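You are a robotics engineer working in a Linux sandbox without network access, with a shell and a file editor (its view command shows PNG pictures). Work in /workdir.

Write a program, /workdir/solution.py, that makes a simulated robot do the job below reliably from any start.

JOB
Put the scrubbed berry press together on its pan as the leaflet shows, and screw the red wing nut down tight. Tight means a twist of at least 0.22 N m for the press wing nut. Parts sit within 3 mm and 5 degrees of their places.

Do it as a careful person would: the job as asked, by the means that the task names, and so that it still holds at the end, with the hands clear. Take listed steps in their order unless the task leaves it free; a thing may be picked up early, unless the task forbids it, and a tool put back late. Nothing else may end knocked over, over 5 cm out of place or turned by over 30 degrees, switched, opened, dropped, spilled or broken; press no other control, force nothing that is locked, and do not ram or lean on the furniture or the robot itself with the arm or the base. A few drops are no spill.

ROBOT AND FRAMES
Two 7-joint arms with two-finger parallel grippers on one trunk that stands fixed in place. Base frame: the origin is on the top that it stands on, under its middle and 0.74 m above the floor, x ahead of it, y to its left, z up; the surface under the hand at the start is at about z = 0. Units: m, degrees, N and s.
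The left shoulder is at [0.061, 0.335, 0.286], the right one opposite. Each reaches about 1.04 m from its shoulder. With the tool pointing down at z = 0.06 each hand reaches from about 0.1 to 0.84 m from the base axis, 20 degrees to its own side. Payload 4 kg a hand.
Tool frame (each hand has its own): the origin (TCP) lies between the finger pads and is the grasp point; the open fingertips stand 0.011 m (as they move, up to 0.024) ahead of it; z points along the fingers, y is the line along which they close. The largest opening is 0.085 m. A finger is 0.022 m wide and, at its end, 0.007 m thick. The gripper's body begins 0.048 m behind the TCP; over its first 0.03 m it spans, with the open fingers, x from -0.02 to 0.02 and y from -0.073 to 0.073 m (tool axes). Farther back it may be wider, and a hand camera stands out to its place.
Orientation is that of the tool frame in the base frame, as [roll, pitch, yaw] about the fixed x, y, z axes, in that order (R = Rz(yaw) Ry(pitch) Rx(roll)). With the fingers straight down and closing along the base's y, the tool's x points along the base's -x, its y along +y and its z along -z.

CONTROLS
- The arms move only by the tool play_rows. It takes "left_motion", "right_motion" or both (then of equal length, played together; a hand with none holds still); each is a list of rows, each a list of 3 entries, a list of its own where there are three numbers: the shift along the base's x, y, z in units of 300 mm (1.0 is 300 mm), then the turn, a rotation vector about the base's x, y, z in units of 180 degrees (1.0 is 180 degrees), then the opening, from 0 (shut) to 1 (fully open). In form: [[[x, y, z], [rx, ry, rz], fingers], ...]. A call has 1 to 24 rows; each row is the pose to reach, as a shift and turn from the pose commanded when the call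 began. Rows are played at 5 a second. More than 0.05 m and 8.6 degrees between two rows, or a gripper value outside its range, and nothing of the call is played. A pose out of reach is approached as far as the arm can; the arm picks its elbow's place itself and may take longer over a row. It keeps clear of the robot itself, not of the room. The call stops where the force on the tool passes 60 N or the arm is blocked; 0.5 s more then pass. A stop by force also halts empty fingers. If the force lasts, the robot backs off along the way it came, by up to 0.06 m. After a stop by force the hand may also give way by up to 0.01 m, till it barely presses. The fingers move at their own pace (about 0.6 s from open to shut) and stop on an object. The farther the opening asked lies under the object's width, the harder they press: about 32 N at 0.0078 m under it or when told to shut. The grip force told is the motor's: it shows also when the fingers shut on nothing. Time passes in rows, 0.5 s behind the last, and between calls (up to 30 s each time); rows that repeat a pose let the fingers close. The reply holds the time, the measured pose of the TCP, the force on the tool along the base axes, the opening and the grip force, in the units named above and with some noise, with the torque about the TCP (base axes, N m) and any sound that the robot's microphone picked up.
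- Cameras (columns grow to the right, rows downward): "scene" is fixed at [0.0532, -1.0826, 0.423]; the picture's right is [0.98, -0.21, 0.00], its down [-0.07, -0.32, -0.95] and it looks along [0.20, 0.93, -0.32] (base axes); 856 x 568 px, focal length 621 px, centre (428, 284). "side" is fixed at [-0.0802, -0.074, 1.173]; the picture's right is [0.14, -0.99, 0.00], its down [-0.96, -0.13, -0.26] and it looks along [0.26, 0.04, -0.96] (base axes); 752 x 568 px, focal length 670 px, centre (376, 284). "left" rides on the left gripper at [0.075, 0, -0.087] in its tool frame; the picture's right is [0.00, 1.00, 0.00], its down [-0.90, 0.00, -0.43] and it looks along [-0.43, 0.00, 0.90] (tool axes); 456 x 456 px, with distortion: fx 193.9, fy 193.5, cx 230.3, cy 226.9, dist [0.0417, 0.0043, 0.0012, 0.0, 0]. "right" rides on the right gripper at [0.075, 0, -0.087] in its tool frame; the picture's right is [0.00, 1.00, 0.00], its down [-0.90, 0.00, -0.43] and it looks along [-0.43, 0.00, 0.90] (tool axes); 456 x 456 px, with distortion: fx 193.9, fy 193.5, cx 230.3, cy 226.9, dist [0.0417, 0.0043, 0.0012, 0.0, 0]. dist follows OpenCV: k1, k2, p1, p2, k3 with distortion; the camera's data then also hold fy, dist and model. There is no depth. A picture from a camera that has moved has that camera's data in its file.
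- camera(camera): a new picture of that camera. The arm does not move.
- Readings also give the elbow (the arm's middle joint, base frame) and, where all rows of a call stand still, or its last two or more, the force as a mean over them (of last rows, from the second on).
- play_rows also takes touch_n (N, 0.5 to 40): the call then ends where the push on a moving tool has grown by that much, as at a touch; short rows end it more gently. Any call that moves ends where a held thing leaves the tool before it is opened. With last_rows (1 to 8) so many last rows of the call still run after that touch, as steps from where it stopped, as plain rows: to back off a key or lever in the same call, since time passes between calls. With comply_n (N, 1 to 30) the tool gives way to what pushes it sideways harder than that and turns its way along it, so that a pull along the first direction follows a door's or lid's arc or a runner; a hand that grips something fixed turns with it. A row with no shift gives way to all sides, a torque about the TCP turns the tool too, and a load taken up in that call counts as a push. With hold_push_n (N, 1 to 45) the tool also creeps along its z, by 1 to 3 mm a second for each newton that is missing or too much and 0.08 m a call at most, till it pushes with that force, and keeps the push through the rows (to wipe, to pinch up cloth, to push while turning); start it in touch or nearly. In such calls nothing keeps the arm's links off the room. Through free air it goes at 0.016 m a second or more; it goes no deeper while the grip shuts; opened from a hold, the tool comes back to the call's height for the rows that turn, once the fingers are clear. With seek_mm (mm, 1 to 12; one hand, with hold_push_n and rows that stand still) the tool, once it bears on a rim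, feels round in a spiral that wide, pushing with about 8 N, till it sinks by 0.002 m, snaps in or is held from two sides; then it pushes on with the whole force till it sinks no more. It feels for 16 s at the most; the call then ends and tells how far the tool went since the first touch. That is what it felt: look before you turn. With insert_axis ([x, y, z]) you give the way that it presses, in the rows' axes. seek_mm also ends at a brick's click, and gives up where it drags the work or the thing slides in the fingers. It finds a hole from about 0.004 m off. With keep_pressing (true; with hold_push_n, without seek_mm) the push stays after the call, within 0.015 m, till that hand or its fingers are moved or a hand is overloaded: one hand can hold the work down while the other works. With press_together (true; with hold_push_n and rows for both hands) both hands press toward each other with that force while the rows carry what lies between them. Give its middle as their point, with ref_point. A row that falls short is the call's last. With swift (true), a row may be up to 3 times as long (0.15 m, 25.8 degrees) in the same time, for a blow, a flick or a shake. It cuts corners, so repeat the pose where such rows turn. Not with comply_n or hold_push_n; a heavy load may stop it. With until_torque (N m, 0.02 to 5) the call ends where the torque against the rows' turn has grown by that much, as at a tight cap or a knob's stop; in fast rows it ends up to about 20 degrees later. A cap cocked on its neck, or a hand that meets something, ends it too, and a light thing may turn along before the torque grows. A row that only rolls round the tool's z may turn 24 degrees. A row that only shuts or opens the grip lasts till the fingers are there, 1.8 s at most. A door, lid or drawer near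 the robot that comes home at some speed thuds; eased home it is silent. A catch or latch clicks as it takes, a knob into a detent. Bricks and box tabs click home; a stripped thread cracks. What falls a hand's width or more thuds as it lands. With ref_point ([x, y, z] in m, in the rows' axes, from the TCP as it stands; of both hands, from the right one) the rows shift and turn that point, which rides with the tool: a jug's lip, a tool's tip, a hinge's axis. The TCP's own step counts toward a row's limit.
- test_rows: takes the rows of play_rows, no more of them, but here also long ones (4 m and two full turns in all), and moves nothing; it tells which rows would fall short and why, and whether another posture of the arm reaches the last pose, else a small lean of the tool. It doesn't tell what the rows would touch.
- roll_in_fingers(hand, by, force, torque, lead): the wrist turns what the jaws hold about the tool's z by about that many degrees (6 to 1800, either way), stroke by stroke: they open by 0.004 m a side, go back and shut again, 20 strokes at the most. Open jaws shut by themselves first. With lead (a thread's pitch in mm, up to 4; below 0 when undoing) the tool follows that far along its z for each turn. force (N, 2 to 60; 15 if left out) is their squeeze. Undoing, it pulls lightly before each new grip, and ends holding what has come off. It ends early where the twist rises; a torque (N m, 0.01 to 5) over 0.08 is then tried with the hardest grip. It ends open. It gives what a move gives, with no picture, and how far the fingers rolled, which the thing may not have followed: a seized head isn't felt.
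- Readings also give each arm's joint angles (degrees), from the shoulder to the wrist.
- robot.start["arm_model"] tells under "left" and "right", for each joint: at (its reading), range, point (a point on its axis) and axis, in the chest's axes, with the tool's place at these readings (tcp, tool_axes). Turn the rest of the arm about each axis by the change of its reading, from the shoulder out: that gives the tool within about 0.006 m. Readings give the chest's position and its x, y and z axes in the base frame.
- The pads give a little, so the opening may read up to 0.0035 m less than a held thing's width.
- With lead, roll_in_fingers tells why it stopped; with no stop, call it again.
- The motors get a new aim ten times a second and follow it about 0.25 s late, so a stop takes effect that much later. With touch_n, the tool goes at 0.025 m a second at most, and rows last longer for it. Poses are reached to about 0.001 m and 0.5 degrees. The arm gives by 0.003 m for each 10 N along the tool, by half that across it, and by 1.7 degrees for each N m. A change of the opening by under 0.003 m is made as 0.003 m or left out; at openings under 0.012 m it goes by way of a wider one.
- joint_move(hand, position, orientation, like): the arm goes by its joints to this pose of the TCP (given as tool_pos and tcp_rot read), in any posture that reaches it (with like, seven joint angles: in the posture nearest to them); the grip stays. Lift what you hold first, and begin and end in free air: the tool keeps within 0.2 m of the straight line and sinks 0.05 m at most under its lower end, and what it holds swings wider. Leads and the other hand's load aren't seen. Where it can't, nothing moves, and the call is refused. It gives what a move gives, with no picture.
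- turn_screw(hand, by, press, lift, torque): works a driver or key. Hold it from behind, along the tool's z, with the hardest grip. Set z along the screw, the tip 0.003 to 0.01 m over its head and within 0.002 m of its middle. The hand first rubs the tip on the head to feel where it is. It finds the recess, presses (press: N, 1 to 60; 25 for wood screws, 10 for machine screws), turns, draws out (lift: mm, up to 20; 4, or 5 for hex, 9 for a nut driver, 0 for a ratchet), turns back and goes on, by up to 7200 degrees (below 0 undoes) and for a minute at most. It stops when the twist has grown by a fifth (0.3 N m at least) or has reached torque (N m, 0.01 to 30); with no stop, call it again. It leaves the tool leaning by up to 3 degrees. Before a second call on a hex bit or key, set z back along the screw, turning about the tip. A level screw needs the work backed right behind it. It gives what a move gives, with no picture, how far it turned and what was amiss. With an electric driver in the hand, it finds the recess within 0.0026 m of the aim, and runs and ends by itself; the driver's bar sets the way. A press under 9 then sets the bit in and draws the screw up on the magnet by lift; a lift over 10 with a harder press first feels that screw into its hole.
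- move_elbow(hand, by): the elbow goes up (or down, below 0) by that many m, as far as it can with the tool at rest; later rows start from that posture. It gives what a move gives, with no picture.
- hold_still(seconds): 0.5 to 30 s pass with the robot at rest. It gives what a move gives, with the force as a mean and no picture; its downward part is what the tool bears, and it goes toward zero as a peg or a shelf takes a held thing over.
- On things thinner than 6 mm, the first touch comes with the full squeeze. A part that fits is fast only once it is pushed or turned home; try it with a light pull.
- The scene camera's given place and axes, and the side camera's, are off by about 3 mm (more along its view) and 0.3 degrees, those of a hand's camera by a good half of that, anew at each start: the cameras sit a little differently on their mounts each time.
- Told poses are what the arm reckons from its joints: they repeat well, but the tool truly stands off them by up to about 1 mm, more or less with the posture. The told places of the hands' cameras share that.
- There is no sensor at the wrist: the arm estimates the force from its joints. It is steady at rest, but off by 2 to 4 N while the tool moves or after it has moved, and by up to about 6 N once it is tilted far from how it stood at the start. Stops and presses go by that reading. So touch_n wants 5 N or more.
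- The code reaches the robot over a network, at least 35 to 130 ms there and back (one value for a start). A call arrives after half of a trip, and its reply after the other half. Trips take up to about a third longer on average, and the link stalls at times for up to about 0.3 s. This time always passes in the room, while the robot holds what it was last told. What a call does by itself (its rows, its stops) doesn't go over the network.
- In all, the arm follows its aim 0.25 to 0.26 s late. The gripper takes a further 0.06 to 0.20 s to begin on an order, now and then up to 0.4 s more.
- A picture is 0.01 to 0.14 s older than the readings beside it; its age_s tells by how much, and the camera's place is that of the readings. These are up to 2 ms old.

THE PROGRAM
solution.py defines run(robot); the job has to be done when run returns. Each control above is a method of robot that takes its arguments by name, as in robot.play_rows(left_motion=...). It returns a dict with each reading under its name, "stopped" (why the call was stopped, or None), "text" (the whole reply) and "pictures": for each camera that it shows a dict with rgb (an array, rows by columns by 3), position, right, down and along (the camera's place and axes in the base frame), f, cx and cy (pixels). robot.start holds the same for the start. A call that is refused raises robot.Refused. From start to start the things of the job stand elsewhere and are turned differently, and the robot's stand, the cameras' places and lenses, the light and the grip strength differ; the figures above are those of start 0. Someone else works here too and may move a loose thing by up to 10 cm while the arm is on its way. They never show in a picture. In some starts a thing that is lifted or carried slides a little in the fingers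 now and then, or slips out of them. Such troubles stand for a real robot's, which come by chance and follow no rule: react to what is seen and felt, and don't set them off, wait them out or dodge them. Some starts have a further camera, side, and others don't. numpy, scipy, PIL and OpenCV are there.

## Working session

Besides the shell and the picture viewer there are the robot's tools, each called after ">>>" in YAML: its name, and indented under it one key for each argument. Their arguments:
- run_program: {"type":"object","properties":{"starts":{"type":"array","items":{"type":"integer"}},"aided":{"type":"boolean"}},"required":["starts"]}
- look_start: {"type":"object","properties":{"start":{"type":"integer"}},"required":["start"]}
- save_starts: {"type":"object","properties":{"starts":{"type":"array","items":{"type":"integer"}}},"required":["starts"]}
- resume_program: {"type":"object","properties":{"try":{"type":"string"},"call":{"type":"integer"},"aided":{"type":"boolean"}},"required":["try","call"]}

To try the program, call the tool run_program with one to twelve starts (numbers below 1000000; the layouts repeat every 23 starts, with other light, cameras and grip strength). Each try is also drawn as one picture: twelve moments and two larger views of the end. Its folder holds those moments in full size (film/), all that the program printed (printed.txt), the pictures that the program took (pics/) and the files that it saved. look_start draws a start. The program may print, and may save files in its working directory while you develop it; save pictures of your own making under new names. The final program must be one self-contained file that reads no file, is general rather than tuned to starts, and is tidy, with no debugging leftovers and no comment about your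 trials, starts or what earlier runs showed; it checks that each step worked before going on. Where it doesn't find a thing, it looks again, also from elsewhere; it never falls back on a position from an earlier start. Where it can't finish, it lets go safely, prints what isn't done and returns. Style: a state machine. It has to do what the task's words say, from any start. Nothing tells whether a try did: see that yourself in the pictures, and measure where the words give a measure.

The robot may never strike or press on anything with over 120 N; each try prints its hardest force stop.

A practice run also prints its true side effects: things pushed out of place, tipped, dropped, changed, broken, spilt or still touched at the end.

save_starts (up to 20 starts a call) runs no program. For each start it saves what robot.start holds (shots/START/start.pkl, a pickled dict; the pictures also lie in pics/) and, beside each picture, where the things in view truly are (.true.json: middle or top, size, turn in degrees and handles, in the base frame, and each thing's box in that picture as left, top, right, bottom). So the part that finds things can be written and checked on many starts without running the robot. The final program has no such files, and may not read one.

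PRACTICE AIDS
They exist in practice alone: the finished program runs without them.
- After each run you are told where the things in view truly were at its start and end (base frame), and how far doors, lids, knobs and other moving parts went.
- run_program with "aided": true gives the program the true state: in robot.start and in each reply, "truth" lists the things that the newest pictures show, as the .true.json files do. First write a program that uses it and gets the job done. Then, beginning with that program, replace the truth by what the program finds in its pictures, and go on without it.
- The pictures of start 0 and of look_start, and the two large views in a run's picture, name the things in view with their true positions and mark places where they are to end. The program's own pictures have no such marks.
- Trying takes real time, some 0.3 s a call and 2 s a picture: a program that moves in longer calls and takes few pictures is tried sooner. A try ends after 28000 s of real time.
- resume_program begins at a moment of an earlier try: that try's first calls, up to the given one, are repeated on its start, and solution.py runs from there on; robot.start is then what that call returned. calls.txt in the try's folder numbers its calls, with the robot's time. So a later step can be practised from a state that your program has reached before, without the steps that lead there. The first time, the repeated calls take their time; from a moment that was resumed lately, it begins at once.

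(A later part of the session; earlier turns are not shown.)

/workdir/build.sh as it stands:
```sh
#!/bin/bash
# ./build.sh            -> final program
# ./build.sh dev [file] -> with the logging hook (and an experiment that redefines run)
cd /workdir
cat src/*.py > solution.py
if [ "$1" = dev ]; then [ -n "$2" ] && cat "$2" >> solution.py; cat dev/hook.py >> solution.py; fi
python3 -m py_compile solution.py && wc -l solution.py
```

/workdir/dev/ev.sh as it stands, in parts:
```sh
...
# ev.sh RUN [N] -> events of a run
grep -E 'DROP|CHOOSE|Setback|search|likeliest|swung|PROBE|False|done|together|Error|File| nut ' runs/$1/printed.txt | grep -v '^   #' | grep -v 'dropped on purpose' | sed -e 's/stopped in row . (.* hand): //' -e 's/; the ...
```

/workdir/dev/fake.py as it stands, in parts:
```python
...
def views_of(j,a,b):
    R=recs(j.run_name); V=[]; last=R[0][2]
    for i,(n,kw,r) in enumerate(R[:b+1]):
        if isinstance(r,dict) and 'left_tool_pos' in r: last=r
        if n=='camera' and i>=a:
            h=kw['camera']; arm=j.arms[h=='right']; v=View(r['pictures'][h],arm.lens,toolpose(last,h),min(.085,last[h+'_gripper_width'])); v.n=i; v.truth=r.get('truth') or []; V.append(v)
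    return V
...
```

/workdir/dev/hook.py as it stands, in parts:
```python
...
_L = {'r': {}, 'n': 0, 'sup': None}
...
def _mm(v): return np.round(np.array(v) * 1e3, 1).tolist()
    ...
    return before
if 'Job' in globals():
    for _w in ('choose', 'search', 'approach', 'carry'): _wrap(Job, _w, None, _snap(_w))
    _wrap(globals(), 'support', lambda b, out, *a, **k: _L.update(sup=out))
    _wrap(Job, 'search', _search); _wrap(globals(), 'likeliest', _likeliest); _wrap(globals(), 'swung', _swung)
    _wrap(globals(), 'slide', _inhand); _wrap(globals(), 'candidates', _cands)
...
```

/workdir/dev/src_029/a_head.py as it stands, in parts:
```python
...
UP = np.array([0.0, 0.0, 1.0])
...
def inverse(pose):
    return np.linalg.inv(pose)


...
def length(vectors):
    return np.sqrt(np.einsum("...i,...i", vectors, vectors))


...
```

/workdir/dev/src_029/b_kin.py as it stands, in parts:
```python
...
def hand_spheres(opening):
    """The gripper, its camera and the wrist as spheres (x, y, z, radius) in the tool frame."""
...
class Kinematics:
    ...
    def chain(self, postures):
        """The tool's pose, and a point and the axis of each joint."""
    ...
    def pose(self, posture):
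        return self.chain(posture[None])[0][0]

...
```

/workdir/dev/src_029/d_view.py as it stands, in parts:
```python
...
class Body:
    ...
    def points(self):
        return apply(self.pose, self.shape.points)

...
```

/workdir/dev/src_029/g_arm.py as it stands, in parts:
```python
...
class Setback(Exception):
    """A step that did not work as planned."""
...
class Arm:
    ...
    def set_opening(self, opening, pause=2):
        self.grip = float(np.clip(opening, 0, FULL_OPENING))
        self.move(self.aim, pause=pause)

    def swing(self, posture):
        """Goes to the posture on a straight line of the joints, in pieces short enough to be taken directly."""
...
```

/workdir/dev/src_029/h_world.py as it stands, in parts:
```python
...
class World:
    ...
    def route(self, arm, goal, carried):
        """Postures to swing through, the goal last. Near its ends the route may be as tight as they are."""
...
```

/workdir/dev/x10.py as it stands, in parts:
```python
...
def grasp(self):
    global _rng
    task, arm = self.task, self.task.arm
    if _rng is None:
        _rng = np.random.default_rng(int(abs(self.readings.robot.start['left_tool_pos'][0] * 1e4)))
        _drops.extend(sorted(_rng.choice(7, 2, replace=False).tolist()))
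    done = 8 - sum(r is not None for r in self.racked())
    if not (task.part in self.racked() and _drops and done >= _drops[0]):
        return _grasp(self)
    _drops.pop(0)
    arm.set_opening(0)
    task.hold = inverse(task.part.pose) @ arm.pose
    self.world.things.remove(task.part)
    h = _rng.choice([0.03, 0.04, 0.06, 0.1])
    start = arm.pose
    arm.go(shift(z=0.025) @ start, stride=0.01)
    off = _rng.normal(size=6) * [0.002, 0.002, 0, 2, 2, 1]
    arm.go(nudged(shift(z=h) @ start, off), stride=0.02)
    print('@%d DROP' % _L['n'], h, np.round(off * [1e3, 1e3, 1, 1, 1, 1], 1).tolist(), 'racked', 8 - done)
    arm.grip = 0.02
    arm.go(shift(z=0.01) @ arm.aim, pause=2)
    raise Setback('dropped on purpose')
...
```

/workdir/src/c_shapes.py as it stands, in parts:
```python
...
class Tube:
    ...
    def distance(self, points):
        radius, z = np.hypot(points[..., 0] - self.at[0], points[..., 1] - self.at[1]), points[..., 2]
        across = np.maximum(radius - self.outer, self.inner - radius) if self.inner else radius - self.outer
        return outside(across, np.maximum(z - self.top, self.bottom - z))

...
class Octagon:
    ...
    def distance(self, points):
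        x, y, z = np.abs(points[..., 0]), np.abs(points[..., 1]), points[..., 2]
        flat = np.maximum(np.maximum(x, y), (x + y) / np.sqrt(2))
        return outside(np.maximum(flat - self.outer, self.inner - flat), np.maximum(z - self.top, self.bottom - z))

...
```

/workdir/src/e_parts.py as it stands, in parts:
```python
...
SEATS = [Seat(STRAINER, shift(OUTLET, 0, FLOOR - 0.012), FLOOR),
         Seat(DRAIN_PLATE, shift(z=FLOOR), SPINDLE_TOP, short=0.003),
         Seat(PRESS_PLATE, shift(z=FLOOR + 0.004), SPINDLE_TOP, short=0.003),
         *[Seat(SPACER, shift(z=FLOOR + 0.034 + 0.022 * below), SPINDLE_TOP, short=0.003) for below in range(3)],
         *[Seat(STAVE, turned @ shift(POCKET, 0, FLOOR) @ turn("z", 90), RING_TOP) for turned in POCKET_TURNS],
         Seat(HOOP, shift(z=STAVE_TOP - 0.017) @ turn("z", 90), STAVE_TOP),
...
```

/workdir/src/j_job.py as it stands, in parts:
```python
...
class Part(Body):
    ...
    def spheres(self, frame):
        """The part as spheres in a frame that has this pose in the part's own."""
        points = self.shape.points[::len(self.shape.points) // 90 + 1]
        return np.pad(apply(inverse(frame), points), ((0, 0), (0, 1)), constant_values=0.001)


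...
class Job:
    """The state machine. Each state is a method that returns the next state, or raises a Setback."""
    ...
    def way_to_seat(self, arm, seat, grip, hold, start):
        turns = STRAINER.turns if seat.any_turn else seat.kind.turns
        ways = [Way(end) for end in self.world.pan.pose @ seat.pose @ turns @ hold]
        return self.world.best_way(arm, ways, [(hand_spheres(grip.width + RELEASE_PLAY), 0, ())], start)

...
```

```bash
cd /workdir/dev; cat > x11.py <<'EOF'


# ---- experiment: parts dropped over things on their way
_rng, _todo = None, None
_carry = Job.carry
def carry(self):
    global _rng, _todo
    task, arm, seat = self.task, self.task.arm, self.task.seat
    if _rng is None:
        _rng = np.random.default_rng(int(abs(self.readings.robot.start['left_tool_pos'][0] * 1e4)))
        _todo = set(_rng.choice([1, 2, 3, 4, 5], 2, replace=False).tolist()) | set(_rng.choice([14, 15, 16], 2, replace=False).tolist())
    if seat not in SEATS or SEATS.index(seat) not in _todo:
        return _carry(self)
    _todo.remove(SEATS.index(seat))
    way = self.way_to_seat(arm, seat, task.grip, task.hold, arm.posture)
    if not way:
        return _carry(self)
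    task.way = way
    vias = [arm.posture] + self.world.route(arm, way.top, np.vstack([hand_spheres(task.grip.width), task.part.spheres(task.hold)]))
    path = np.vstack([np.linspace(a, b, 20) for a, b in zip(vias, vias[1:])])
    spots = (arm.kinematics.chain(path)[0] @ inverse(task.hold))[:, :3, 3] * [1, 1, 0]
    bodies = [self.world.pan, *self.world.things]
    gaps = np.array([np.min([b.distance(spots + z * UP) for z in (0.01, 0.05)], axis=0) for b in bodies])
    r = length(spots - self.world.pan.pose[:3, 3])
    ok = (gaps.min(axis=0) < 0.8 * length(task.part.shape.points[:, :2]).max()) & (r > 0.09)
    w = np.where(ok, np.where(gaps[0] <= gaps.min(axis=0), 0.4, 1.0), 0.002 * (r > 0.09) + 1e-9)
    k = _rng.choice(len(path), p=w / w.sum())
    for via in [*vias[1:k // 20 + 1], path[k]]:
        arm.swing(via)
    under = bodies[gaps[:, k].argmin()]
    print('@%d DROP' % _L['n'], task.part.kind.name, 'over', 'pan' if under is self.world.pan else 'rack' if under is self.rack else under.kind.name, 'gap', _mm(gaps[:, k].min()), 'r', _mm(r[k]), 'at', _mm(spots[k, :2]), 'z', round(arm.height, 3))
    arm.set_opening(task.grip.width + 0.012, pause=4)
    raise Setback('dropped on purpose')
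Job.carry = carry
EOF
python3 - <<'EOF'
import re
s=open('/workdir/dev/hook.py').read()
if '_perched' not in s:
    s=s.replace("if 'Job' in globals():\n","if 'Job' in globals():\n    _perched = perched\n    perched = lambda *a: list(_perched(*a))\n",1)
    open('/workdir/dev/hook.py','w').write(s)
EOF
cd ..; ./build.sh dev dev/x11.py; cat dev/ev.sh; cat dev/fake.py
```

```text
2315 solution.py
#!/bin/bash
# ev.sh RUN [N] -> events of a run
grep -E 'DROP|CHOOSE|Setback|search|likeliest|swung|PROBE|False|done|together|Error|File| nut ' runs/$1/printed.txt | grep -v '^   #' | grep -v 'dropped on purpose' | sed -e 's/stopped in row . (.* hand): //' -e 's/; the commanded.*//' -e 's/ cpu.*//' | cut -c1-150 | uniq -c | sed 's/^ *1 //' | head -${2:-70}
"""A kinematic stand-in for dry runs of the planning code."""
from common import *
class Fake:
    class Refused(Exception): pass
    def __init__(s,start):
        s.start=start; s.v=dict(start); s.k={h:Kinematics(start,h) for h in('left','right')}; s.n=0
    def setq(s,h,q):
        T=s.k[h].pose(q); s.v[h+'_joint angles']=np.degrees(q).tolist(); s.v[h+'_tool_pos']=T[:3,3].tolist(); s.v[h+'_tcp_rot']=Rotation.from_matrix(T[:3,:3]).as_euler('xyz',degrees=True).tolist()
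    def joint_move(s,hand,position,orientation,like):
        s.n+=1; s.setq(hand,np.radians(like)); print('  jm',hand,np.round(like),np.round(position,3)); return dict(s.v)
    def camera(s,camera): return {'pictures':{camera:s.start['pictures'][camera]}}
def snaps(run):
    out=[]
    with open(f'/workdir/runs/{run}/snap.pkl','rb') as f:
        while True:
            try: s=pickle.load(f)
            except (EOFError,pickle.UnpicklingError): return out
            if s: out.append(s)
_R={}
def recs(run):
    if run not in _R: _R.clear(); _R[run]=records('/workdir/runs/'+run)
    return _R[run]
def restore(run,n,what=None):
    """the job as it was at the last snapshot up to call n"""
    s=[s for s in snaps(run) if s['n']<=n and what in(None,s['what'])][-1]; f=Fake(recs(run)[0][2]); j=Job(f)
    for a,q,(m,c),o in zip(j.arms,s['q'],s['lens'],s['opening']): f.setq(a.hand,q); a.lens.mount,a.lens.cast=m,c; f.v[a.hand+'_gripper_width']=o
    j.readings.values.update(f.v)
    j.world=w=World(j.arms,Body(PAN,s['pan'])); j.pans={a:Body(PAN,p) for a,p in zip(j.arms,s['pans'])}
    if s['leaf'] is not None: w.furniture[-1]=Body(LEAFLET,s['leaf'])
    j.rack=Body(RACK,s['rack']); j.parts=[Part(KINDS[k].shape,p,KINDS[k],None if i is None else SEATS[i]) for k,p,i,_ in s['parts']]
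    w.things=[j.rack]+[p for p,x in zip(j.parts,s['parts']) if x[3]]; j.active=None if s['active'] is None else j.arms[s['active']]; j.setbacks=s['setbacks']; t=s['task']
    if t:
        p=j.parts[t['part']]; seat=next((x for x in SEATS if np.allclose(x.pose,t['seat']) and x.kind is p.kind),None) or Seat(p.kind,t['seat'],0)
        j.task=Task(p,seat,j.arms[t['arm']],Grip(*t['grip'],.02),Way(t['end'],t['course'],t['hold'] is None,0,t['top']),t['foot'],t['hold'])
    j.snap=s; j.run_name=run
    return j
def views_of(j,a,b):
    R=recs(j.run_name); V=[]; last=R[0][2]
    for i,(n,kw,r) in enumerate(R[:b+1]):
        if isinstance(r,dict) and 'left_tool_pos' in r: last=r
        if n=='camera' and i>=a:
            h=kw['camera']; arm=j.arms[h=='right']; v=View(r['pictures'][h],arm.lens,toolpose(last,h),min(.085,last[h+'_gripper_width'])); v.n=i; v.truth=r.get('truth') or []; V.append(v)
    return V
def staves_only():
    Job.open_seats=property(lambda s:[seat for seat in SEATS[6:14] if not any(p.seat is seat for p in s.parts)])
```

>>> run_program:
  starts: [74,75,76,77,78,79,80,81,82,83,84,85]
  aided: true

```text
start 74: the program ran to its end; ended at 2733 s after 1166 calls; force stops 0; side effects: none; picture: runs/032_start74/film.png
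truly, at the start (base frame, m): outlet strainer middle [0.477, 0.058, 0.018], turned 63.0 degrees; drain plate middle [0.06, -0.195, 0.01], turned 84.0 degrees; wooden press plate middle [0.369, -0.35, 0.015], turned 43.0 degrees; spacer block middle [0.333, -0.186, 0.011], turned -112.0 degrees; spacer block middle [0.189, 0.001, 0.011], turned -167.0 degrees; spacer block middle [0.229, -0.1, 0.011], turned -180.0 degrees; thrust collar middle [0.418, -0.113, 0.005], turned 163.0 degrees; oak stave middle [0.334, 0.313, 0.054], turned -92.0 degrees; oak stave middle [0.38, 0.312, 0.054], turned -92.0 degrees; oak stave middle [0.426, 0.31, 0.054], turned -92.0 degrees; oak stave middle [0.472, 0.309, 0.054], turned -92.0 degrees; oak stave middle [0.332, 0.247, 0.054], turned -92.0 degrees; oak stave middle [0.378, 0.246, 0.054], turned -92.0 degrees; oak stave middle [0.424, 0.244, 0.054], turned -92.0 degrees; oak stave middle [0.47, 0.243, 0.054], turned -92.0 degrees; basket hoop middle [0.207, 0.549, 0.022], turned 119.0 degrees
truly, at the end (base frame, m): outlet strainer middle [0.224, 0.075, 0.061], turned -87.0 degrees; drain plate middle [0.315, 0.075, 0.065], turned -56.0 degrees; wooden press plate middle [0.316, 0.075, 0.074], turned 84.0 degrees; spacer block middle [0.315, 0.074, 0.122], turned -101.0 degrees; spacer block middle [0.314, 0.074, 0.144], turned 179.0 degrees; spacer block middle [0.315, 0.074, 0.1], turned 174.0 degrees; thrust collar middle [0.315, 0.075, 0.16], turned 90.0 degrees; oak stave middle [0.275, 0.114, 0.103], turned -135.0 degrees; oak stave middle [0.354, 0.114, 0.103], turned -45.0 degrees; oak stave middle [0.354, 0.035, 0.103], turned -135.0 degrees; oak stave middle [0.315, 0.019, 0.103], turned 180.0 degrees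; oak stave middle [0.315, 0.131, 0.103], turned 180.0 degrees; oak stave middle [0.371, 0.075, 0.103], turned -90.0 degrees; oak stave middle [0.276, 0.035, 0.103], turned 135.0 degrees; oak stave middle [0.259, 0.075, 0.103], turned -90.0 degrees; basket hoop middle [0.314, 0.075, 0.155], turned 90.0 degrees

start 75: the program ran to its end; ended at 2594 s after 1193 calls; force stops 0; side effects: berry grate was dropped, not set down; berry hoop was dropped, not set down; berry plate was dropped, not set down; berry nut was dropped, not set down; picture: runs/032_start75/film.png
truly, at the start (base frame, m): outlet strainer middle [0.043, -0.17, 0.018], turned 40.0 degrees; drain plate middle [0.276, -0.125, 0.01], turned -162.0 degrees; wooden press plate middle [0.224, -0.327, 0.015], turned 99.0 degrees; spacer block middle [0.07, 0.077, 0.011], turned -79.0 degrees; spacer block middle [0.333, -0.341, 0.011], turned 44.0 degrees; spacer block middle [0.441, -0.108, 0.011], turned -7.0 degrees; thrust collar middle [0.411, -0.269, 0.005], turned 8.0 degrees; oak stave middle [0.17, 0.283, 0.054], turned -84.0 degrees; oak stave middle [0.216, 0.288, 0.054], turned -84.0 degrees; oak stave middle [0.262, 0.293, 0.054], turned -84.0 degrees; oak stave middle [0.308, 0.298, 0.054], turned -84.0 degrees; oak stave middle [0.178, 0.217, 0.054], turned -84.0 degrees; oak stave middle [0.223, 0.222, 0.054], turned -84.0 degrees; oak stave middle [0.269, 0.227, 0.054], turned -84.0 degrees; oak stave middle [0.315, 0.232, 0.054], turned -84.0 degrees; basket hoop middle [0.334, 0.444, 0.022], turned 57.0 degrees
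truly, at the end (base frame, m): outlet strainer middle [0.225, 0.075, 0.061], turned -125.0 degrees; drain plate middle [0.315, 0.074, 0.065], turned -86.0 degrees; wooden press plate middle [0.315, 0.075, 0.074], turned 60.0 degrees; spacer block middle [0.315, 0.075, 0.144], turned -136.0 degrees; spacer block middle [0.315, 0.074, 0.122], turned 65.0 degrees; spacer block middle [0.315, 0.075, 0.1], turned 1.0 degrees; thrust collar middle [0.314, 0.075, 0.16], turned -98.0 degrees; oak stave middle [0.276, 0.115, 0.103], turned -135.0 degrees; oak stave middle [0.354, 0.035, 0.103], turned -135.0 degrees; oak stave middle [0.355, 0.114, 0.103], turned -45.0 degrees; oak stave middle [0.371, 0.075, 0.103], turned -90.0 degrees; oak stave middle [0.315, 0.131, 0.103], turned 0.0 degrees; oak stave middle [0.259, 0.075, 0.103], turned -90.0 degrees; oak stave middle [0.275, 0.035, 0.103], turned -45.0 degrees; oak stave middle [0.315, 0.019, 0.103], turned -180.0 degrees; basket hoop middle [0.315, 0.074, 0.155], turned -90.0 degrees

start 76: the program ran to its end; ended at 1797 s after 889 calls; force stops 0; side effects: none; picture: runs/032_start76/film.png
truly, at the start (base frame, m): outlet strainer middle [0.279, -0.235, 0.018], turned 163.0 degrees; drain plate middle [0.139, -0.195, 0.01], turned -56.0 degrees; wooden press plate middle [0.141, -0.473, 0.015], turned 91.0 degrees; spacer block middle [0.154, 0.072, 0.011], turned -96.0 degrees; spacer block middle [0.443, -0.183, 0.011], turned -56.0 degrees; spacer block middle [0.464, -0.361, 0.011], turned -25.0 degrees; thrust collar middle [0.252, -0.313, 0.005], turned -139.0 degrees; oak stave middle [0.295, 0.123, 0.054], turned -83.0 degrees; oak stave middle [0.341, 0.129, 0.054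], turned -83.0 degrees; oak stave middle [0.387, 0.134, 0.054], turned -83.0 degrees; oak stave middle [0.432, 0.14, 0.054], turned -83.0 degrees; oak stave middle [0.303, 0.058, 0.054], turned -83.0 degrees; oak stave middle [0.349, 0.063, 0.054], turned -83.0 degrees; oak stave middle [0.395, 0.069, 0.054], turned -83.0 degrees; oak stave middle [0.44, 0.074, 0.054], turned -83.0 degrees; basket hoop middle [0.327, 0.388, 0.022], turned 71.0 degrees
truly, at the end (base frame, m): outlet strainer middle [0.225, -0.075, 0.061], turned -61.0 degrees; drain plate middle [0.315, -0.076, 0.065], turned -62.0 degrees; wooden press plate middle [0.315, -0.075, 0.074], turned 151.0 degrees; spacer block middle [0.315, -0.075, 0.1], turned -126.0 degrees; spacer block middle [0.314, -0.076, 0.122], turned 80.0 degrees; spacer block middle [0.315, -0.075, 0.144], turned 176.0 degrees; thrust collar middle [0.316, -0.075, 0.16], turned 104.0 degrees; oak stave middle [0.259, -0.075, 0.103], turned -90.0 degrees; oak stave middle [0.315, -0.131, 0.103], turned 180.0 degrees; oak stave middle [0.371, -0.075, 0.103], turned -90.0 degrees; oak stave middle [0.315, -0.019, 0.103], turned 0.0 degrees; oak stave middle [0.275, -0.036, 0.103], turned -135.0 degrees; oak stave middle [0.275, -0.114, 0.103], turned -45.0 degrees; oak stave middle [0.354, -0.115, 0.103], turned -135.0 degrees; oak stave middle [0.354, -0.035, 0.103], turned -44.0 degrees; basket hoop middle [0.315, -0.075, 0.155], turned -90.0 degrees

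start 77: the program ran to its end; ended at 2214 s after 1081 calls; force stops 0; side effects: none; picture: runs/032_start77/film.png
truly, at the start (base frame, m): outlet strainer middle [0.201, -0.152, 0.018], turned 162.0 degrees; drain plate middle [0.162, -0.048, 0.01], turned 39.0 degrees; wooden press plate middle [0.352, -0.438, 0.015], turned 174.0 degrees; spacer block middle [0.47, -0.109, 0.011], turned 51.0 degrees; spacer block middle [0.521, -0.234, 0.011], turned 150.0 degrees; spacer block middle [0.428, 0.069, 0.011], turned 55.0 degrees; thrust collar middle [0.409, -0.286, 0.005], turned 8.0 degrees; oak stave middle [0.135, 0.254, 0.054], turned -89.0 degrees; oak stave middle [0.181, 0.255, 0.054], turned -89.0 degrees; oak stave middle [0.227, 0.256, 0.054], turned -89.0 degrees; oak stave middle [0.273, 0.257, 0.054], turned -89.0 degrees; oak stave middle [0.136, 0.189, 0.054], turned -89.0 degrees; oak stave middle [0.182, 0.189, 0.054], turned -89.0 degrees; oak stave middle [0.228, 0.19, 0.054], turned -89.0 degrees; oak stave middle [0.274, 0.191, 0.054], turned -89.0 degrees; basket hoop middle [0.434, 0.348, 0.022], turned -116.0 degrees
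truly, at the end (base frame, m): outlet strainer middle [0.225, -0.025, 0.061], turned -58.0 degrees; drain plate middle [0.314, -0.025, 0.065], turned 57.0 degrees; wooden press plate middle [0.315, -0.025, 0.074], turned -60.0 degrees; spacer block middle [0.315, -0.024, 0.122], turned 66.0 degrees; spacer block middle [0.315, -0.025, 0.1], turned -165.0 degrees; spacer block middle [0.315, -0.024, 0.144], turned 166.0 degrees; thrust collar middle [0.316, -0.025, 0.16], turned 5.0 degrees; oak stave middle [0.315, 0.031, 0.103], turned -180.0 degrees; oak stave middle [0.274, 0.017, 0.103], turned -135.0 degrees; oak stave middle [0.37, -0.025, 0.103], turned -90.0 degrees; oak stave middle [0.354, 0.015, 0.103], turned -45.0 degrees; oak stave middle [0.352, -0.062, 0.103], turned 45.0 degrees; oak stave middle [0.315, -0.078, 0.103], turned -180.0 degrees; oak stave middle [0.276, -0.065, 0.103], turned 135.0 degrees; oak stave middle [0.259, -0.025, 0.103], turned -90.0 degrees; basket hoop middle [0.312, -0.02, 0.155], turned 90.0 degrees

start 78: the program ran to its end; ended at 944 s after 446 calls; force stops 0; side effects: none; picture: runs/032_start78/film.png
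truly, at the start (base frame, m): outlet strainer middle [0.295, -0.41, 0.018], turned 120.0 degrees; drain plate middle [0.278, -0.276, 0.01], turned -35.0 degrees; wooden press plate middle [0.589, -0.309, 0.015], turned 123.0 degrees; spacer block middle [0.471, -0.489, 0.011], turned -54.0 degrees; spacer block middle [0.139, -0.196, 0.011], turned -97.0 degrees; spacer block middle [0.304, -0.603, 0.011], turned 104.0 degrees; thrust collar middle [0.433, -0.209, 0.005], turned 96.0 degrees; oak stave middle [0.166, 0.128, 0.054], turned -73.0 degrees; oak stave middle [0.21, 0.141, 0.054], turned -73.0 degrees; oak stave middle [0.254, 0.155, 0.054], turned -73.0 degrees; oak stave middle [0.298, 0.168, 0.054], turned -73.0 degrees; oak stave middle [0.185, 0.065, 0.054], turned -73.0 degrees; oak stave middle [0.229, 0.078, 0.054], turned -73.0 degrees; oak stave middle [0.273, 0.091, 0.054], turned -73.0 degrees; oak stave middle [0.317, 0.105, 0.054], turned -73.0 degrees; basket hoop middle [0.363, 0.316, 0.022], turned 29.0 degrees
truly, at the end (base frame, m): outlet strainer middle [0.225, -0.075, 0.061], turned -135.0 degrees; drain plate middle [0.316, -0.075, 0.065], turned -14.0 degrees; wooden press plate middle [0.511, -0.182, 0.045], turned -49.0 degrees; spacer block middle [0.471, -0.489, 0.011], turned -54.0 degrees; spacer block middle [0.139, -0.196, 0.011], turned -97.0 degrees; spacer block middle [0.304, -0.603, 0.011], turned 104.0 degrees; thrust collar middle [0.433, -0.209, 0.005], turned 96.0 degrees; oak stave middle [0.166, 0.128, 0.054], turned -73.0 degrees; oak stave middle [0.21, 0.141, 0.054], turned -73.0 degrees; oak stave middle [0.254, 0.155, 0.054], turned -73.0 degrees; oak stave middle [0.298, 0.168, 0.054], turned -73.0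 degrees; oak stave middle [0.185, 0.065, 0.054], turned -73.0 degrees; oak stave middle [0.229, 0.078, 0.054], turned -73.0 degrees; oak stave middle [0.273, 0.091, 0.054], turned -73.0 degrees; oak stave middle [0.317, 0.105, 0.054], turned -73.0 degrees; basket hoop middle [0.363, 0.316, 0.022], turned 29.0 degrees

start 79: the program ran to its end; ended at 877 s after 417 calls; force stops 0; side effects: berry plate on the floor; picture: runs/032_start79/film.png
truly, at the start (base frame, m): outlet strainer middle [0.147, 0.054, 0.018], turned 105.0 degrees; drain plate middle [0.172, -0.156, 0.01], turned 8.0 degrees; wooden press plate middle [0.241, -0.555, 0.015], turned 115.0 degrees; spacer block middle [0.547, -0.33, 0.011], turned 154.0 degrees; spacer block middle [0.297, -0.365, 0.011], turned -140.0 degrees; spacer block middle [0.188, -0.379, 0.011], turned -70.0 degrees; thrust collar middle [0.43, -0.474, 0.005], turned 125.0 degrees; oak stave middle [0.174, 0.215, 0.054], turned -91.0 degrees; oak stave middle [0.22, 0.214, 0.054], turned -91.0 degrees; oak stave middle [0.266, 0.213, 0.054], turned -91.0 degrees; oak stave middle [0.312, 0.212, 0.054], turned -91.0 degrees; oak stave middle [0.173, 0.149, 0.054], turned -91.0 degrees; oak stave middle [0.219, 0.148, 0.054], turned -91.0 degrees; oak stave middle [0.265, 0.147, 0.054], turned -91.0 degrees; oak stave middle [0.311, 0.146, 0.054], turned -91.0 degrees; basket hoop middle [0.403, 0.333, 0.022], turned 87.0 degrees
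truly, at the end (base frame, m): outlet strainer middle [0.225, -0.075, 0.061], turned -76.0 degrees; drain plate middle [0.315, -0.075, 0.065], turned 7.0 degrees; wooden press plate middle [-0.207, -2.645, -0.695], turned -89.0 degrees; spacer block middle [0.547, -0.33, 0.011], turned 154.0 degrees; spacer block middle [0.297, -0.365, 0.011], turned -140.0 degrees; spacer block middle [0.188, -0.379, 0.011], turned -70.0 degrees; thrust collar middle [0.43, -0.474, 0.005], turned 125.0 degrees; oak stave middle [0.174, 0.215, 0.054], turned -91.0 degrees; oak stave middle [0.22, 0.214, 0.054], turned -91.0 degrees; oak stave middle [0.266, 0.213, 0.054], turned -91.0 degrees; oak stave middle [0.312, 0.212, 0.054], turned -91.0 degrees; oak stave middle [0.173, 0.149, 0.054], turned -91.0 degrees; oak stave middle [0.219, 0.148, 0.054], turned -91.0 degrees; oak stave middle [0.265, 0.147, 0.054], turned -91.0 degrees; oak stave middle [0.311, 0.146, 0.054], turned -91.0 degrees; basket hoop middle [0.403, 0.333, 0.022], turned 87.0 degrees

start 80: the program ran to its end; ended at 1473 s after 657 calls; force stops 0; side effects: none; picture: runs/032_start80/film.png
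truly, at the start (base frame, m): outlet strainer middle [0.448, -0.142, 0.018], turned -162.0 degrees; drain plate middle [0.18, -0.311, 0.01], turned 178.0 degrees; wooden press plate middle [0.409, -0.539, 0.015], turned -115.0 degrees; spacer block middle [0.105, -0.068, 0.011], turned -144.0 degrees; spacer block middle [0.215, -0.505, 0.011], turned 44.0 degrees; spacer block middle [0.316, -0.398, 0.011], turned -44.0 degrees; thrust collar middle [0.321, -0.249, 0.005], turned 5.0 degrees; oak stave middle [0.139, 0.095, 0.054], turned -75.0 degrees; oak stave middle [0.183, 0.107, 0.054], turned -75.0 degrees; oak stave middle [0.228, 0.119, 0.054], turned -75.0 degrees; oak stave middle [0.272, 0.131, 0.054], turned -75.0 degrees; oak stave middle [0.156, 0.031, 0.054], turned -75.0 degrees; oak stave middle [0.201, 0.044, 0.054], turned -75.0 degrees; oak stave middle [0.245, 0.056, 0.054], turned -75.0 degrees; oak stave middle [0.29, 0.068, 0.054], turned -75.0 degrees; basket hoop middle [0.358, 0.266, 0.022], turned 96.0 degrees
truly, at the end (base frame, m): outlet strainer middle [0.175, -0.125, 0.061], turned -42.0 degrees; drain plate middle [0.17, -0.565, 0.01], turned -40.0 degrees; wooden press plate middle [0.264, -0.125, 0.07], turned 170.0 degrees; spacer block middle [0.265, -0.125, 0.14], turned -114.0 degrees; spacer block middle [0.265, -0.125, 0.118], turned 1.0 degrees; spacer block middle [0.264, -0.125, 0.096], turned 16.0 degrees; thrust collar middle [0.321, -0.249, 0.005], turned 5.0 degrees; oak stave middle [0.226, -0.085, 0.103], turned 45.0 degrees; oak stave middle [0.265, -0.069, 0.103], turned 0.0 degrees; oak stave middle [0.304, -0.085, 0.103], turned 135.0 degrees; oak stave middle [0.225, -0.165, 0.103], turned 135.0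 degrees; oak stave middle [0.321, -0.125, 0.103], turned 90.0 degrees; oak stave middle [0.265, -0.181, 0.103], turned -180.0 degrees; oak stave middle [0.305, -0.164, 0.103], turned 45.0 degrees; oak stave middle [0.209, -0.125, 0.103], turned -90.0 degrees; basket hoop middle [0.399, 0.04, 0.022], turned -24.0 degrees

start 81: the program ran to its end; ended at 2684 s after 1297 calls; force stops 0; side effects: none; picture: runs/032_start81/film.png
truly, at the start (base frame, m): outlet strainer middle [0.17, -0.156, 0.018], turned -106.0 degrees; drain plate middle [0.342, -0.305, 0.01], turned 123.0 degrees; wooden press plate middle [0.245, -0.466, 0.015], turned 77.0 degrees; spacer block middle [0.441, -0.115, 0.011], turned 179.0 degrees; spacer block middle [0.1, -0.043, 0.011], turned 57.0 degrees; spacer block middle [0.219, -0.307, 0.011], turned -22.0 degrees; thrust collar middle [0.521, -0.474, 0.005], turned 132.0 degrees; oak stave middle [0.263, 0.222, 0.054], turned -117.0 degrees; oak stave middle [0.304, 0.201, 0.054], turned -117.0 degrees; oak stave middle [0.345, 0.18, 0.054], turned -117.0 degrees; oak stave middle [0.386, 0.16, 0.054], turned -117.0 degrees; oak stave middle [0.233, 0.163, 0.054], turned -117.0 degrees; oak stave middle [0.274, 0.142, 0.054], turned -117.0 degrees; oak stave middle [0.315, 0.121, 0.054], turned -117.0 degrees; oak stave middle [0.356, 0.101, 0.054], turned -117.0 degrees; basket hoop middle [0.271, 0.424, 0.022], turned 56.0 degrees
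truly, at the end (base frame, m): outlet strainer middle [0.225, -0.026, 0.061], turned 81.0 degrees; drain plate middle [0.315, -0.025, 0.065], turned 108.0 degrees; wooden press plate middle [0.315, -0.025, 0.074], turned 46.0 degrees; spacer block middle [0.315, -0.025, 0.122], turned -47.0 degrees; spacer block middle [0.315, -0.026, 0.144], turned 20.0 degrees; spacer block middle [0.315, -0.024, 0.1], turned -30.0 degrees; thrust collar middle [0.315, -0.026, 0.16], turned 180.0 degrees; oak stave middle [0.275, 0.015, 0.103], turned -135.0 degrees; oak stave middle [0.315, 0.031, 0.103], turned -180.0 degrees; oak stave middle [0.315, -0.081, 0.103], turned 180.0 degrees; oak stave middle [0.259, -0.025, 0.103], turned 90.0 degrees; oak stave middle [0.355, 0.014, 0.103], turned 135.0 degrees; oak stave middle [0.371, -0.025, 0.103], turned -90.0 degrees; oak stave middle [0.276, -0.065, 0.103], turned 135.0 degrees; oak stave middle [0.354, -0.064, 0.103], turned -135.0 degrees; basket hoop middle [0.315, -0.026, 0.155], turned -90.0 degrees

start 82: the program ran to its end; ended at 811 s after 340 calls; force stops 0; side effects: none; picture: runs/032_start82/film.png
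truly, at the start (base frame, m): outlet strainer middle [0.306, -0.182, 0.018], turned 107.0 degrees; drain plate middle [0.112, -0.042, 0.01], turned 174.0 degrees; wooden press plate middle [0.45, -0.373, 0.015], turned 157.0 degrees; spacer block middle [0.444, -0.016, 0.011], turned -30.0 degrees; spacer block middle [0.365, -0.251, 0.011], turned 69.0 degrees; spacer block middle [0.535, -0.183, 0.011], turned -177.0 degrees; thrust collar middle [0.459, -0.172, 0.005], turned -4.0 degrees; oak stave middle [0.222, 0.337, 0.054], turned -99.0 degrees; oak stave middle [0.267, 0.33, 0.054], turned -99.0 degrees; oak stave middle [0.312, 0.322, 0.054], turned -99.0 degrees; oak stave middle [0.358, 0.315, 0.054], turned -99.0 degrees; oak stave middle [0.211, 0.272, 0.054], turned -99.0 degrees; oak stave middle [0.257, 0.265, 0.054], turned -99.0 degrees; oak stave middle [0.302, 0.257, 0.054], turned -99.0 degrees; oak stave middle [0.347, 0.25, 0.054], turned -99.0 degrees; basket hoop middle [0.254, 0.488, 0.022], turned -21.0 degrees
truly, at the end (base frame, m): outlet strainer middle [0.226, 0.075, 0.061], turned -73.0 degrees; drain plate middle [0.314, 0.075, 0.065], turned 61.0 degrees; wooden press plate middle [0.315, 0.075, 0.074], turned -158.0 degrees; spacer block middle [0.315, 0.075, 0.122], turned 0.0 degrees; spacer block middle [0.315, 0.076, 0.1], turned 86.0 degrees; spacer block middle [0.462, -0.074, 0.027], turned 28.0 degrees; thrust collar middle [0.459, -0.172, 0.005], turned -4.0 degrees; oak stave middle [0.222, 0.337, 0.054], turned -99.0 degrees; oak stave middle [0.267, 0.33, 0.054], turned -99.0 degrees; oak stave middle [0.312, 0.322, 0.054], turned -99.0 degrees; oak stave middle [0.358, 0.315, 0.054], turned -99.0 degrees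; oak stave middle [0.211, 0.272, 0.054], turned -99.0 degrees; oak stave middle [0.257, 0.265, 0.054], turned -99.0 degrees; oak stave middle [0.302, 0.257, 0.054], turned -99.0 degrees; oak stave middle [0.347, 0.25, 0.054], turned -99.0 degrees; basket hoop middle [0.254, 0.488, 0.022], turned -21.0 degrees

start 83: the program ran to its end; ended at 814 s after 341 calls; force stops 0; side effects: none; picture: runs/032_start83/film.png
truly, at the start (base frame, m): outlet strainer middle [0.395, -0.217, 0.018], turned 74.0 degrees; drain plate middle [0.188, -0.225, 0.01], turned 135.0 degrees; wooden press plate middle [0.27, -0.452, 0.015], turned 104.0 degrees; spacer block middle [0.414, -0.289, 0.011], turned 3.0 degrees; spacer block middle [0.572, -0.279, 0.011], turned 18.0 degrees; spacer block middle [0.124, -0.078, 0.011], turned -95.0 degrees; thrust collar middle [0.374, -0.478, 0.005], turned 164.0 degrees; oak stave middle [0.106, 0.237, 0.054], turned -88.0 degrees; oak stave middle [0.152, 0.239, 0.054], turned -88.0 degrees; oak stave middle [0.198, 0.241, 0.054], turned -88.0 degrees; oak stave middle [0.244, 0.242, 0.054], turned -88.0 degrees; oak stave middle [0.109, 0.171, 0.054], turned -88.0 degrees; oak stave middle [0.155, 0.173, 0.054], turned -88.0 degrees; oak stave middle [0.201, 0.175, 0.054], turned -88.0 degrees; oak stave middle [0.247, 0.177, 0.054], turned -88.0 degrees; basket hoop middle [0.388, 0.412, 0.022], turned -146.0 degrees
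truly, at the end (base frame, m): outlet strainer middle [0.174, -0.025, 0.061], turned -32.0 degrees; drain plate middle [0.265, -0.025, 0.065], turned 116.0 degrees; wooden press plate middle [0.265, -0.026, 0.074], turned 144.0 degrees; spacer block middle [0.265, -0.026, 0.1], turned 47.0 degrees; spacer block middle [0.39, -0.058, 0.027], turned 43.0 degrees; spacer block middle [0.265, -0.025, 0.122], turned -93.0 degrees; thrust collar middle [0.374, -0.478, 0.005], turned 164.0 degrees; oak stave middle [0.106, 0.237, 0.054], turned -88.0 degrees; oak stave middle [0.152, 0.239, 0.054], turned -88.0 degrees; oak stave middle [0.198, 0.241, 0.054], turned -88.0 degrees; oak stave middle [0.244, 0.242, 0.054], turned -88.0 degrees; oak stave middle [0.109, 0.171, 0.054], turned -88.0 degrees; oak stave middle [0.155, 0.173, 0.054], turned -88.0 degrees; oak stave middle [0.201, 0.175, 0.054], turned -88.0 degrees; oak stave middle [0.247, 0.177, 0.054], turned -88.0 degrees; basket hoop middle [0.388, 0.412, 0.022], turned -146.0 degrees

start 84: the program ran to its end; ended at 1554 s after 761 calls; force stops 0; side effects: none; picture: runs/032_start84/film.png
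truly, at the start (base frame, m): outlet strainer middle [0.172, 0.132, 0.018], turned 106.0 degrees; drain plate middle [0.15, -0.033, 0.01], turned 68.0 degrees; wooden press plate middle [0.195, -0.405, 0.015], turned 110.0 degrees; spacer block middle [0.146, -0.216, 0.011], turned -114.0 degrees; spacer block middle [0.369, -0.501, 0.011], turned -122.0 degrees; spacer block middle [0.468, -0.287, 0.011], turned 143.0 degrees; thrust collar middle [0.363, -0.23, 0.005], turned -7.0 degrees; oak stave middle [0.248, 0.247, 0.054], turned -91.0 degrees; oak stave middle [0.294, 0.246, 0.054], turned -91.0 degrees; oak stave middle [0.34, 0.245, 0.054], turned -91.0 degrees; oak stave middle [0.386, 0.243, 0.054], turned -91.0 degrees; oak stave middle [0.246, 0.181, 0.054], turned -91.0 degrees; oak stave middle [0.292, 0.18, 0.054], turned -91.0 degrees; oak stave middle [0.338, 0.179, 0.054], turned -91.0 degrees; oak stave middle [0.384, 0.177, 0.054], turned -91.0 degrees; basket hoop middle [0.266, 0.441, 0.022], turned 92.0 degrees
truly, at the end (base frame, m): outlet strainer middle [0.225, -0.024, 0.061], turned -29.0 degrees; drain plate middle [0.316, -0.026, 0.065], turned -1.0 degrees; wooden press plate middle [0.316, -0.026, 0.074], turned 135.0 degrees; spacer block middle [0.314, -0.024, 0.144], turned -176.0 degrees; spacer block middle [0.315, -0.025, 0.122], turned -125.0 degrees; thrust collar middle [0.316, -0.025, 0.16], turned -7.0 degrees; oak stave middle [0.371, -0.025, 0.103], turned -90.0 degrees; oak stave middle [0.275, 0.014, 0.103], turned -135.0 degrees; oak stave middle [0.354, 0.014, 0.103], turned -45.0 degrees; oak stave middle [0.315, 0.03, 0.103], turned 0.0 degrees; oak stave middle [0.259, -0.025, 0.103], turned -90.0 degrees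; oak stave middle [0.275, -0.065, 0.103], turned -45.0 degrees; oak stave middle [0.315, -0.081, 0.103], turned 180.0 degrees; oak stave middle [0.355, -0.065, 0.103], turned -135.0 degrees; basket hoop middle [0.316, -0.026, 0.155], turned -90.0 degrees; press wing nut middle [0.526, -0.32, 0.015], turned -149.0 degrees

start 85: the program ran to its end; ended at 642 s after 289 calls; force stops 0; side effects: none; picture: runs/032_start85/film.png
truly, at the start (base frame, m): outlet strainer middle [0.199, -0.389, 0.018], turned -59.0 degrees; drain plate middle [0.29, -0.287, 0.01], turned -130.0 degrees; wooden press plate middle [0.324, -0.484, 0.015], turned -106.0 degrees; spacer block middle [0.167, -0.035, 0.011], turned 117.0 degrees; spacer block middle [0.494, -0.276, 0.011], turned 50.0 degrees; spacer block middle [0.113, -0.124, 0.011], turned 123.0 degrees; thrust collar middle [0.459, -0.187, 0.005], turned -48.0 degrees; oak stave middle [0.184, 0.231, 0.054], turned -90.0 degrees; oak stave middle [0.23, 0.231, 0.054], turned -90.0 degrees; oak stave middle [0.276, 0.231, 0.054], turned -90.0 degrees; oak stave middle [0.322, 0.231, 0.054], turned -90.0 degrees; oak stave middle [0.183, 0.165, 0.054], turned -90.0 degrees; oak stave middle [0.229, 0.165, 0.054], turned -90.0 degrees; oak stave middle [0.275, 0.165, 0.054], turned -90.0 degrees; oak stave middle [0.321, 0.165, 0.054], turned -90.0 degrees; basket hoop middle [0.251, 0.387, 0.022], turned -177.0 degrees
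truly, at the end (base frame, m): outlet strainer middle [0.225, -0.025, 0.061], turned 61.0 degrees; drain plate middle [0.294, -0.074, 0.079], turned 121.0 degrees; wooden press plate middle [0.324, -0.484, 0.015], turned -106.0 degrees; spacer block middle [0.167, -0.035, 0.011], turned 117.0 degrees; spacer block middle [0.494, -0.276, 0.011], turned 50.0 degrees; spacer block middle [0.113, -0.124, 0.011], turned 123.0 degrees; thrust collar middle [0.459, -0.187, 0.005], turned -48.0 degrees; oak stave middle [0.184, 0.231, 0.054], turned -90.0 degrees; oak stave middle [0.23, 0.231, 0.054], turned -90.0 degrees; oak stave middle [0.276, 0.231, 0.054], turned -90.0 degrees; oak stave middle [0.322, 0.231, 0.054], turned -90.0 degrees; oak stave middle [0.183, 0.165, 0.054], turned -90.0 degrees; oak stave middle [0.229, 0.165, 0.054], turned -90.0 degrees; oak stave middle [0.275, 0.165, 0.054], turned -90.0 degrees; oak stave middle [0.321, 0.165, 0.054], turned -90.0 degrees; basket hoop middle [0.251, 0.387, 0.022], turned -177.0 degrees
```

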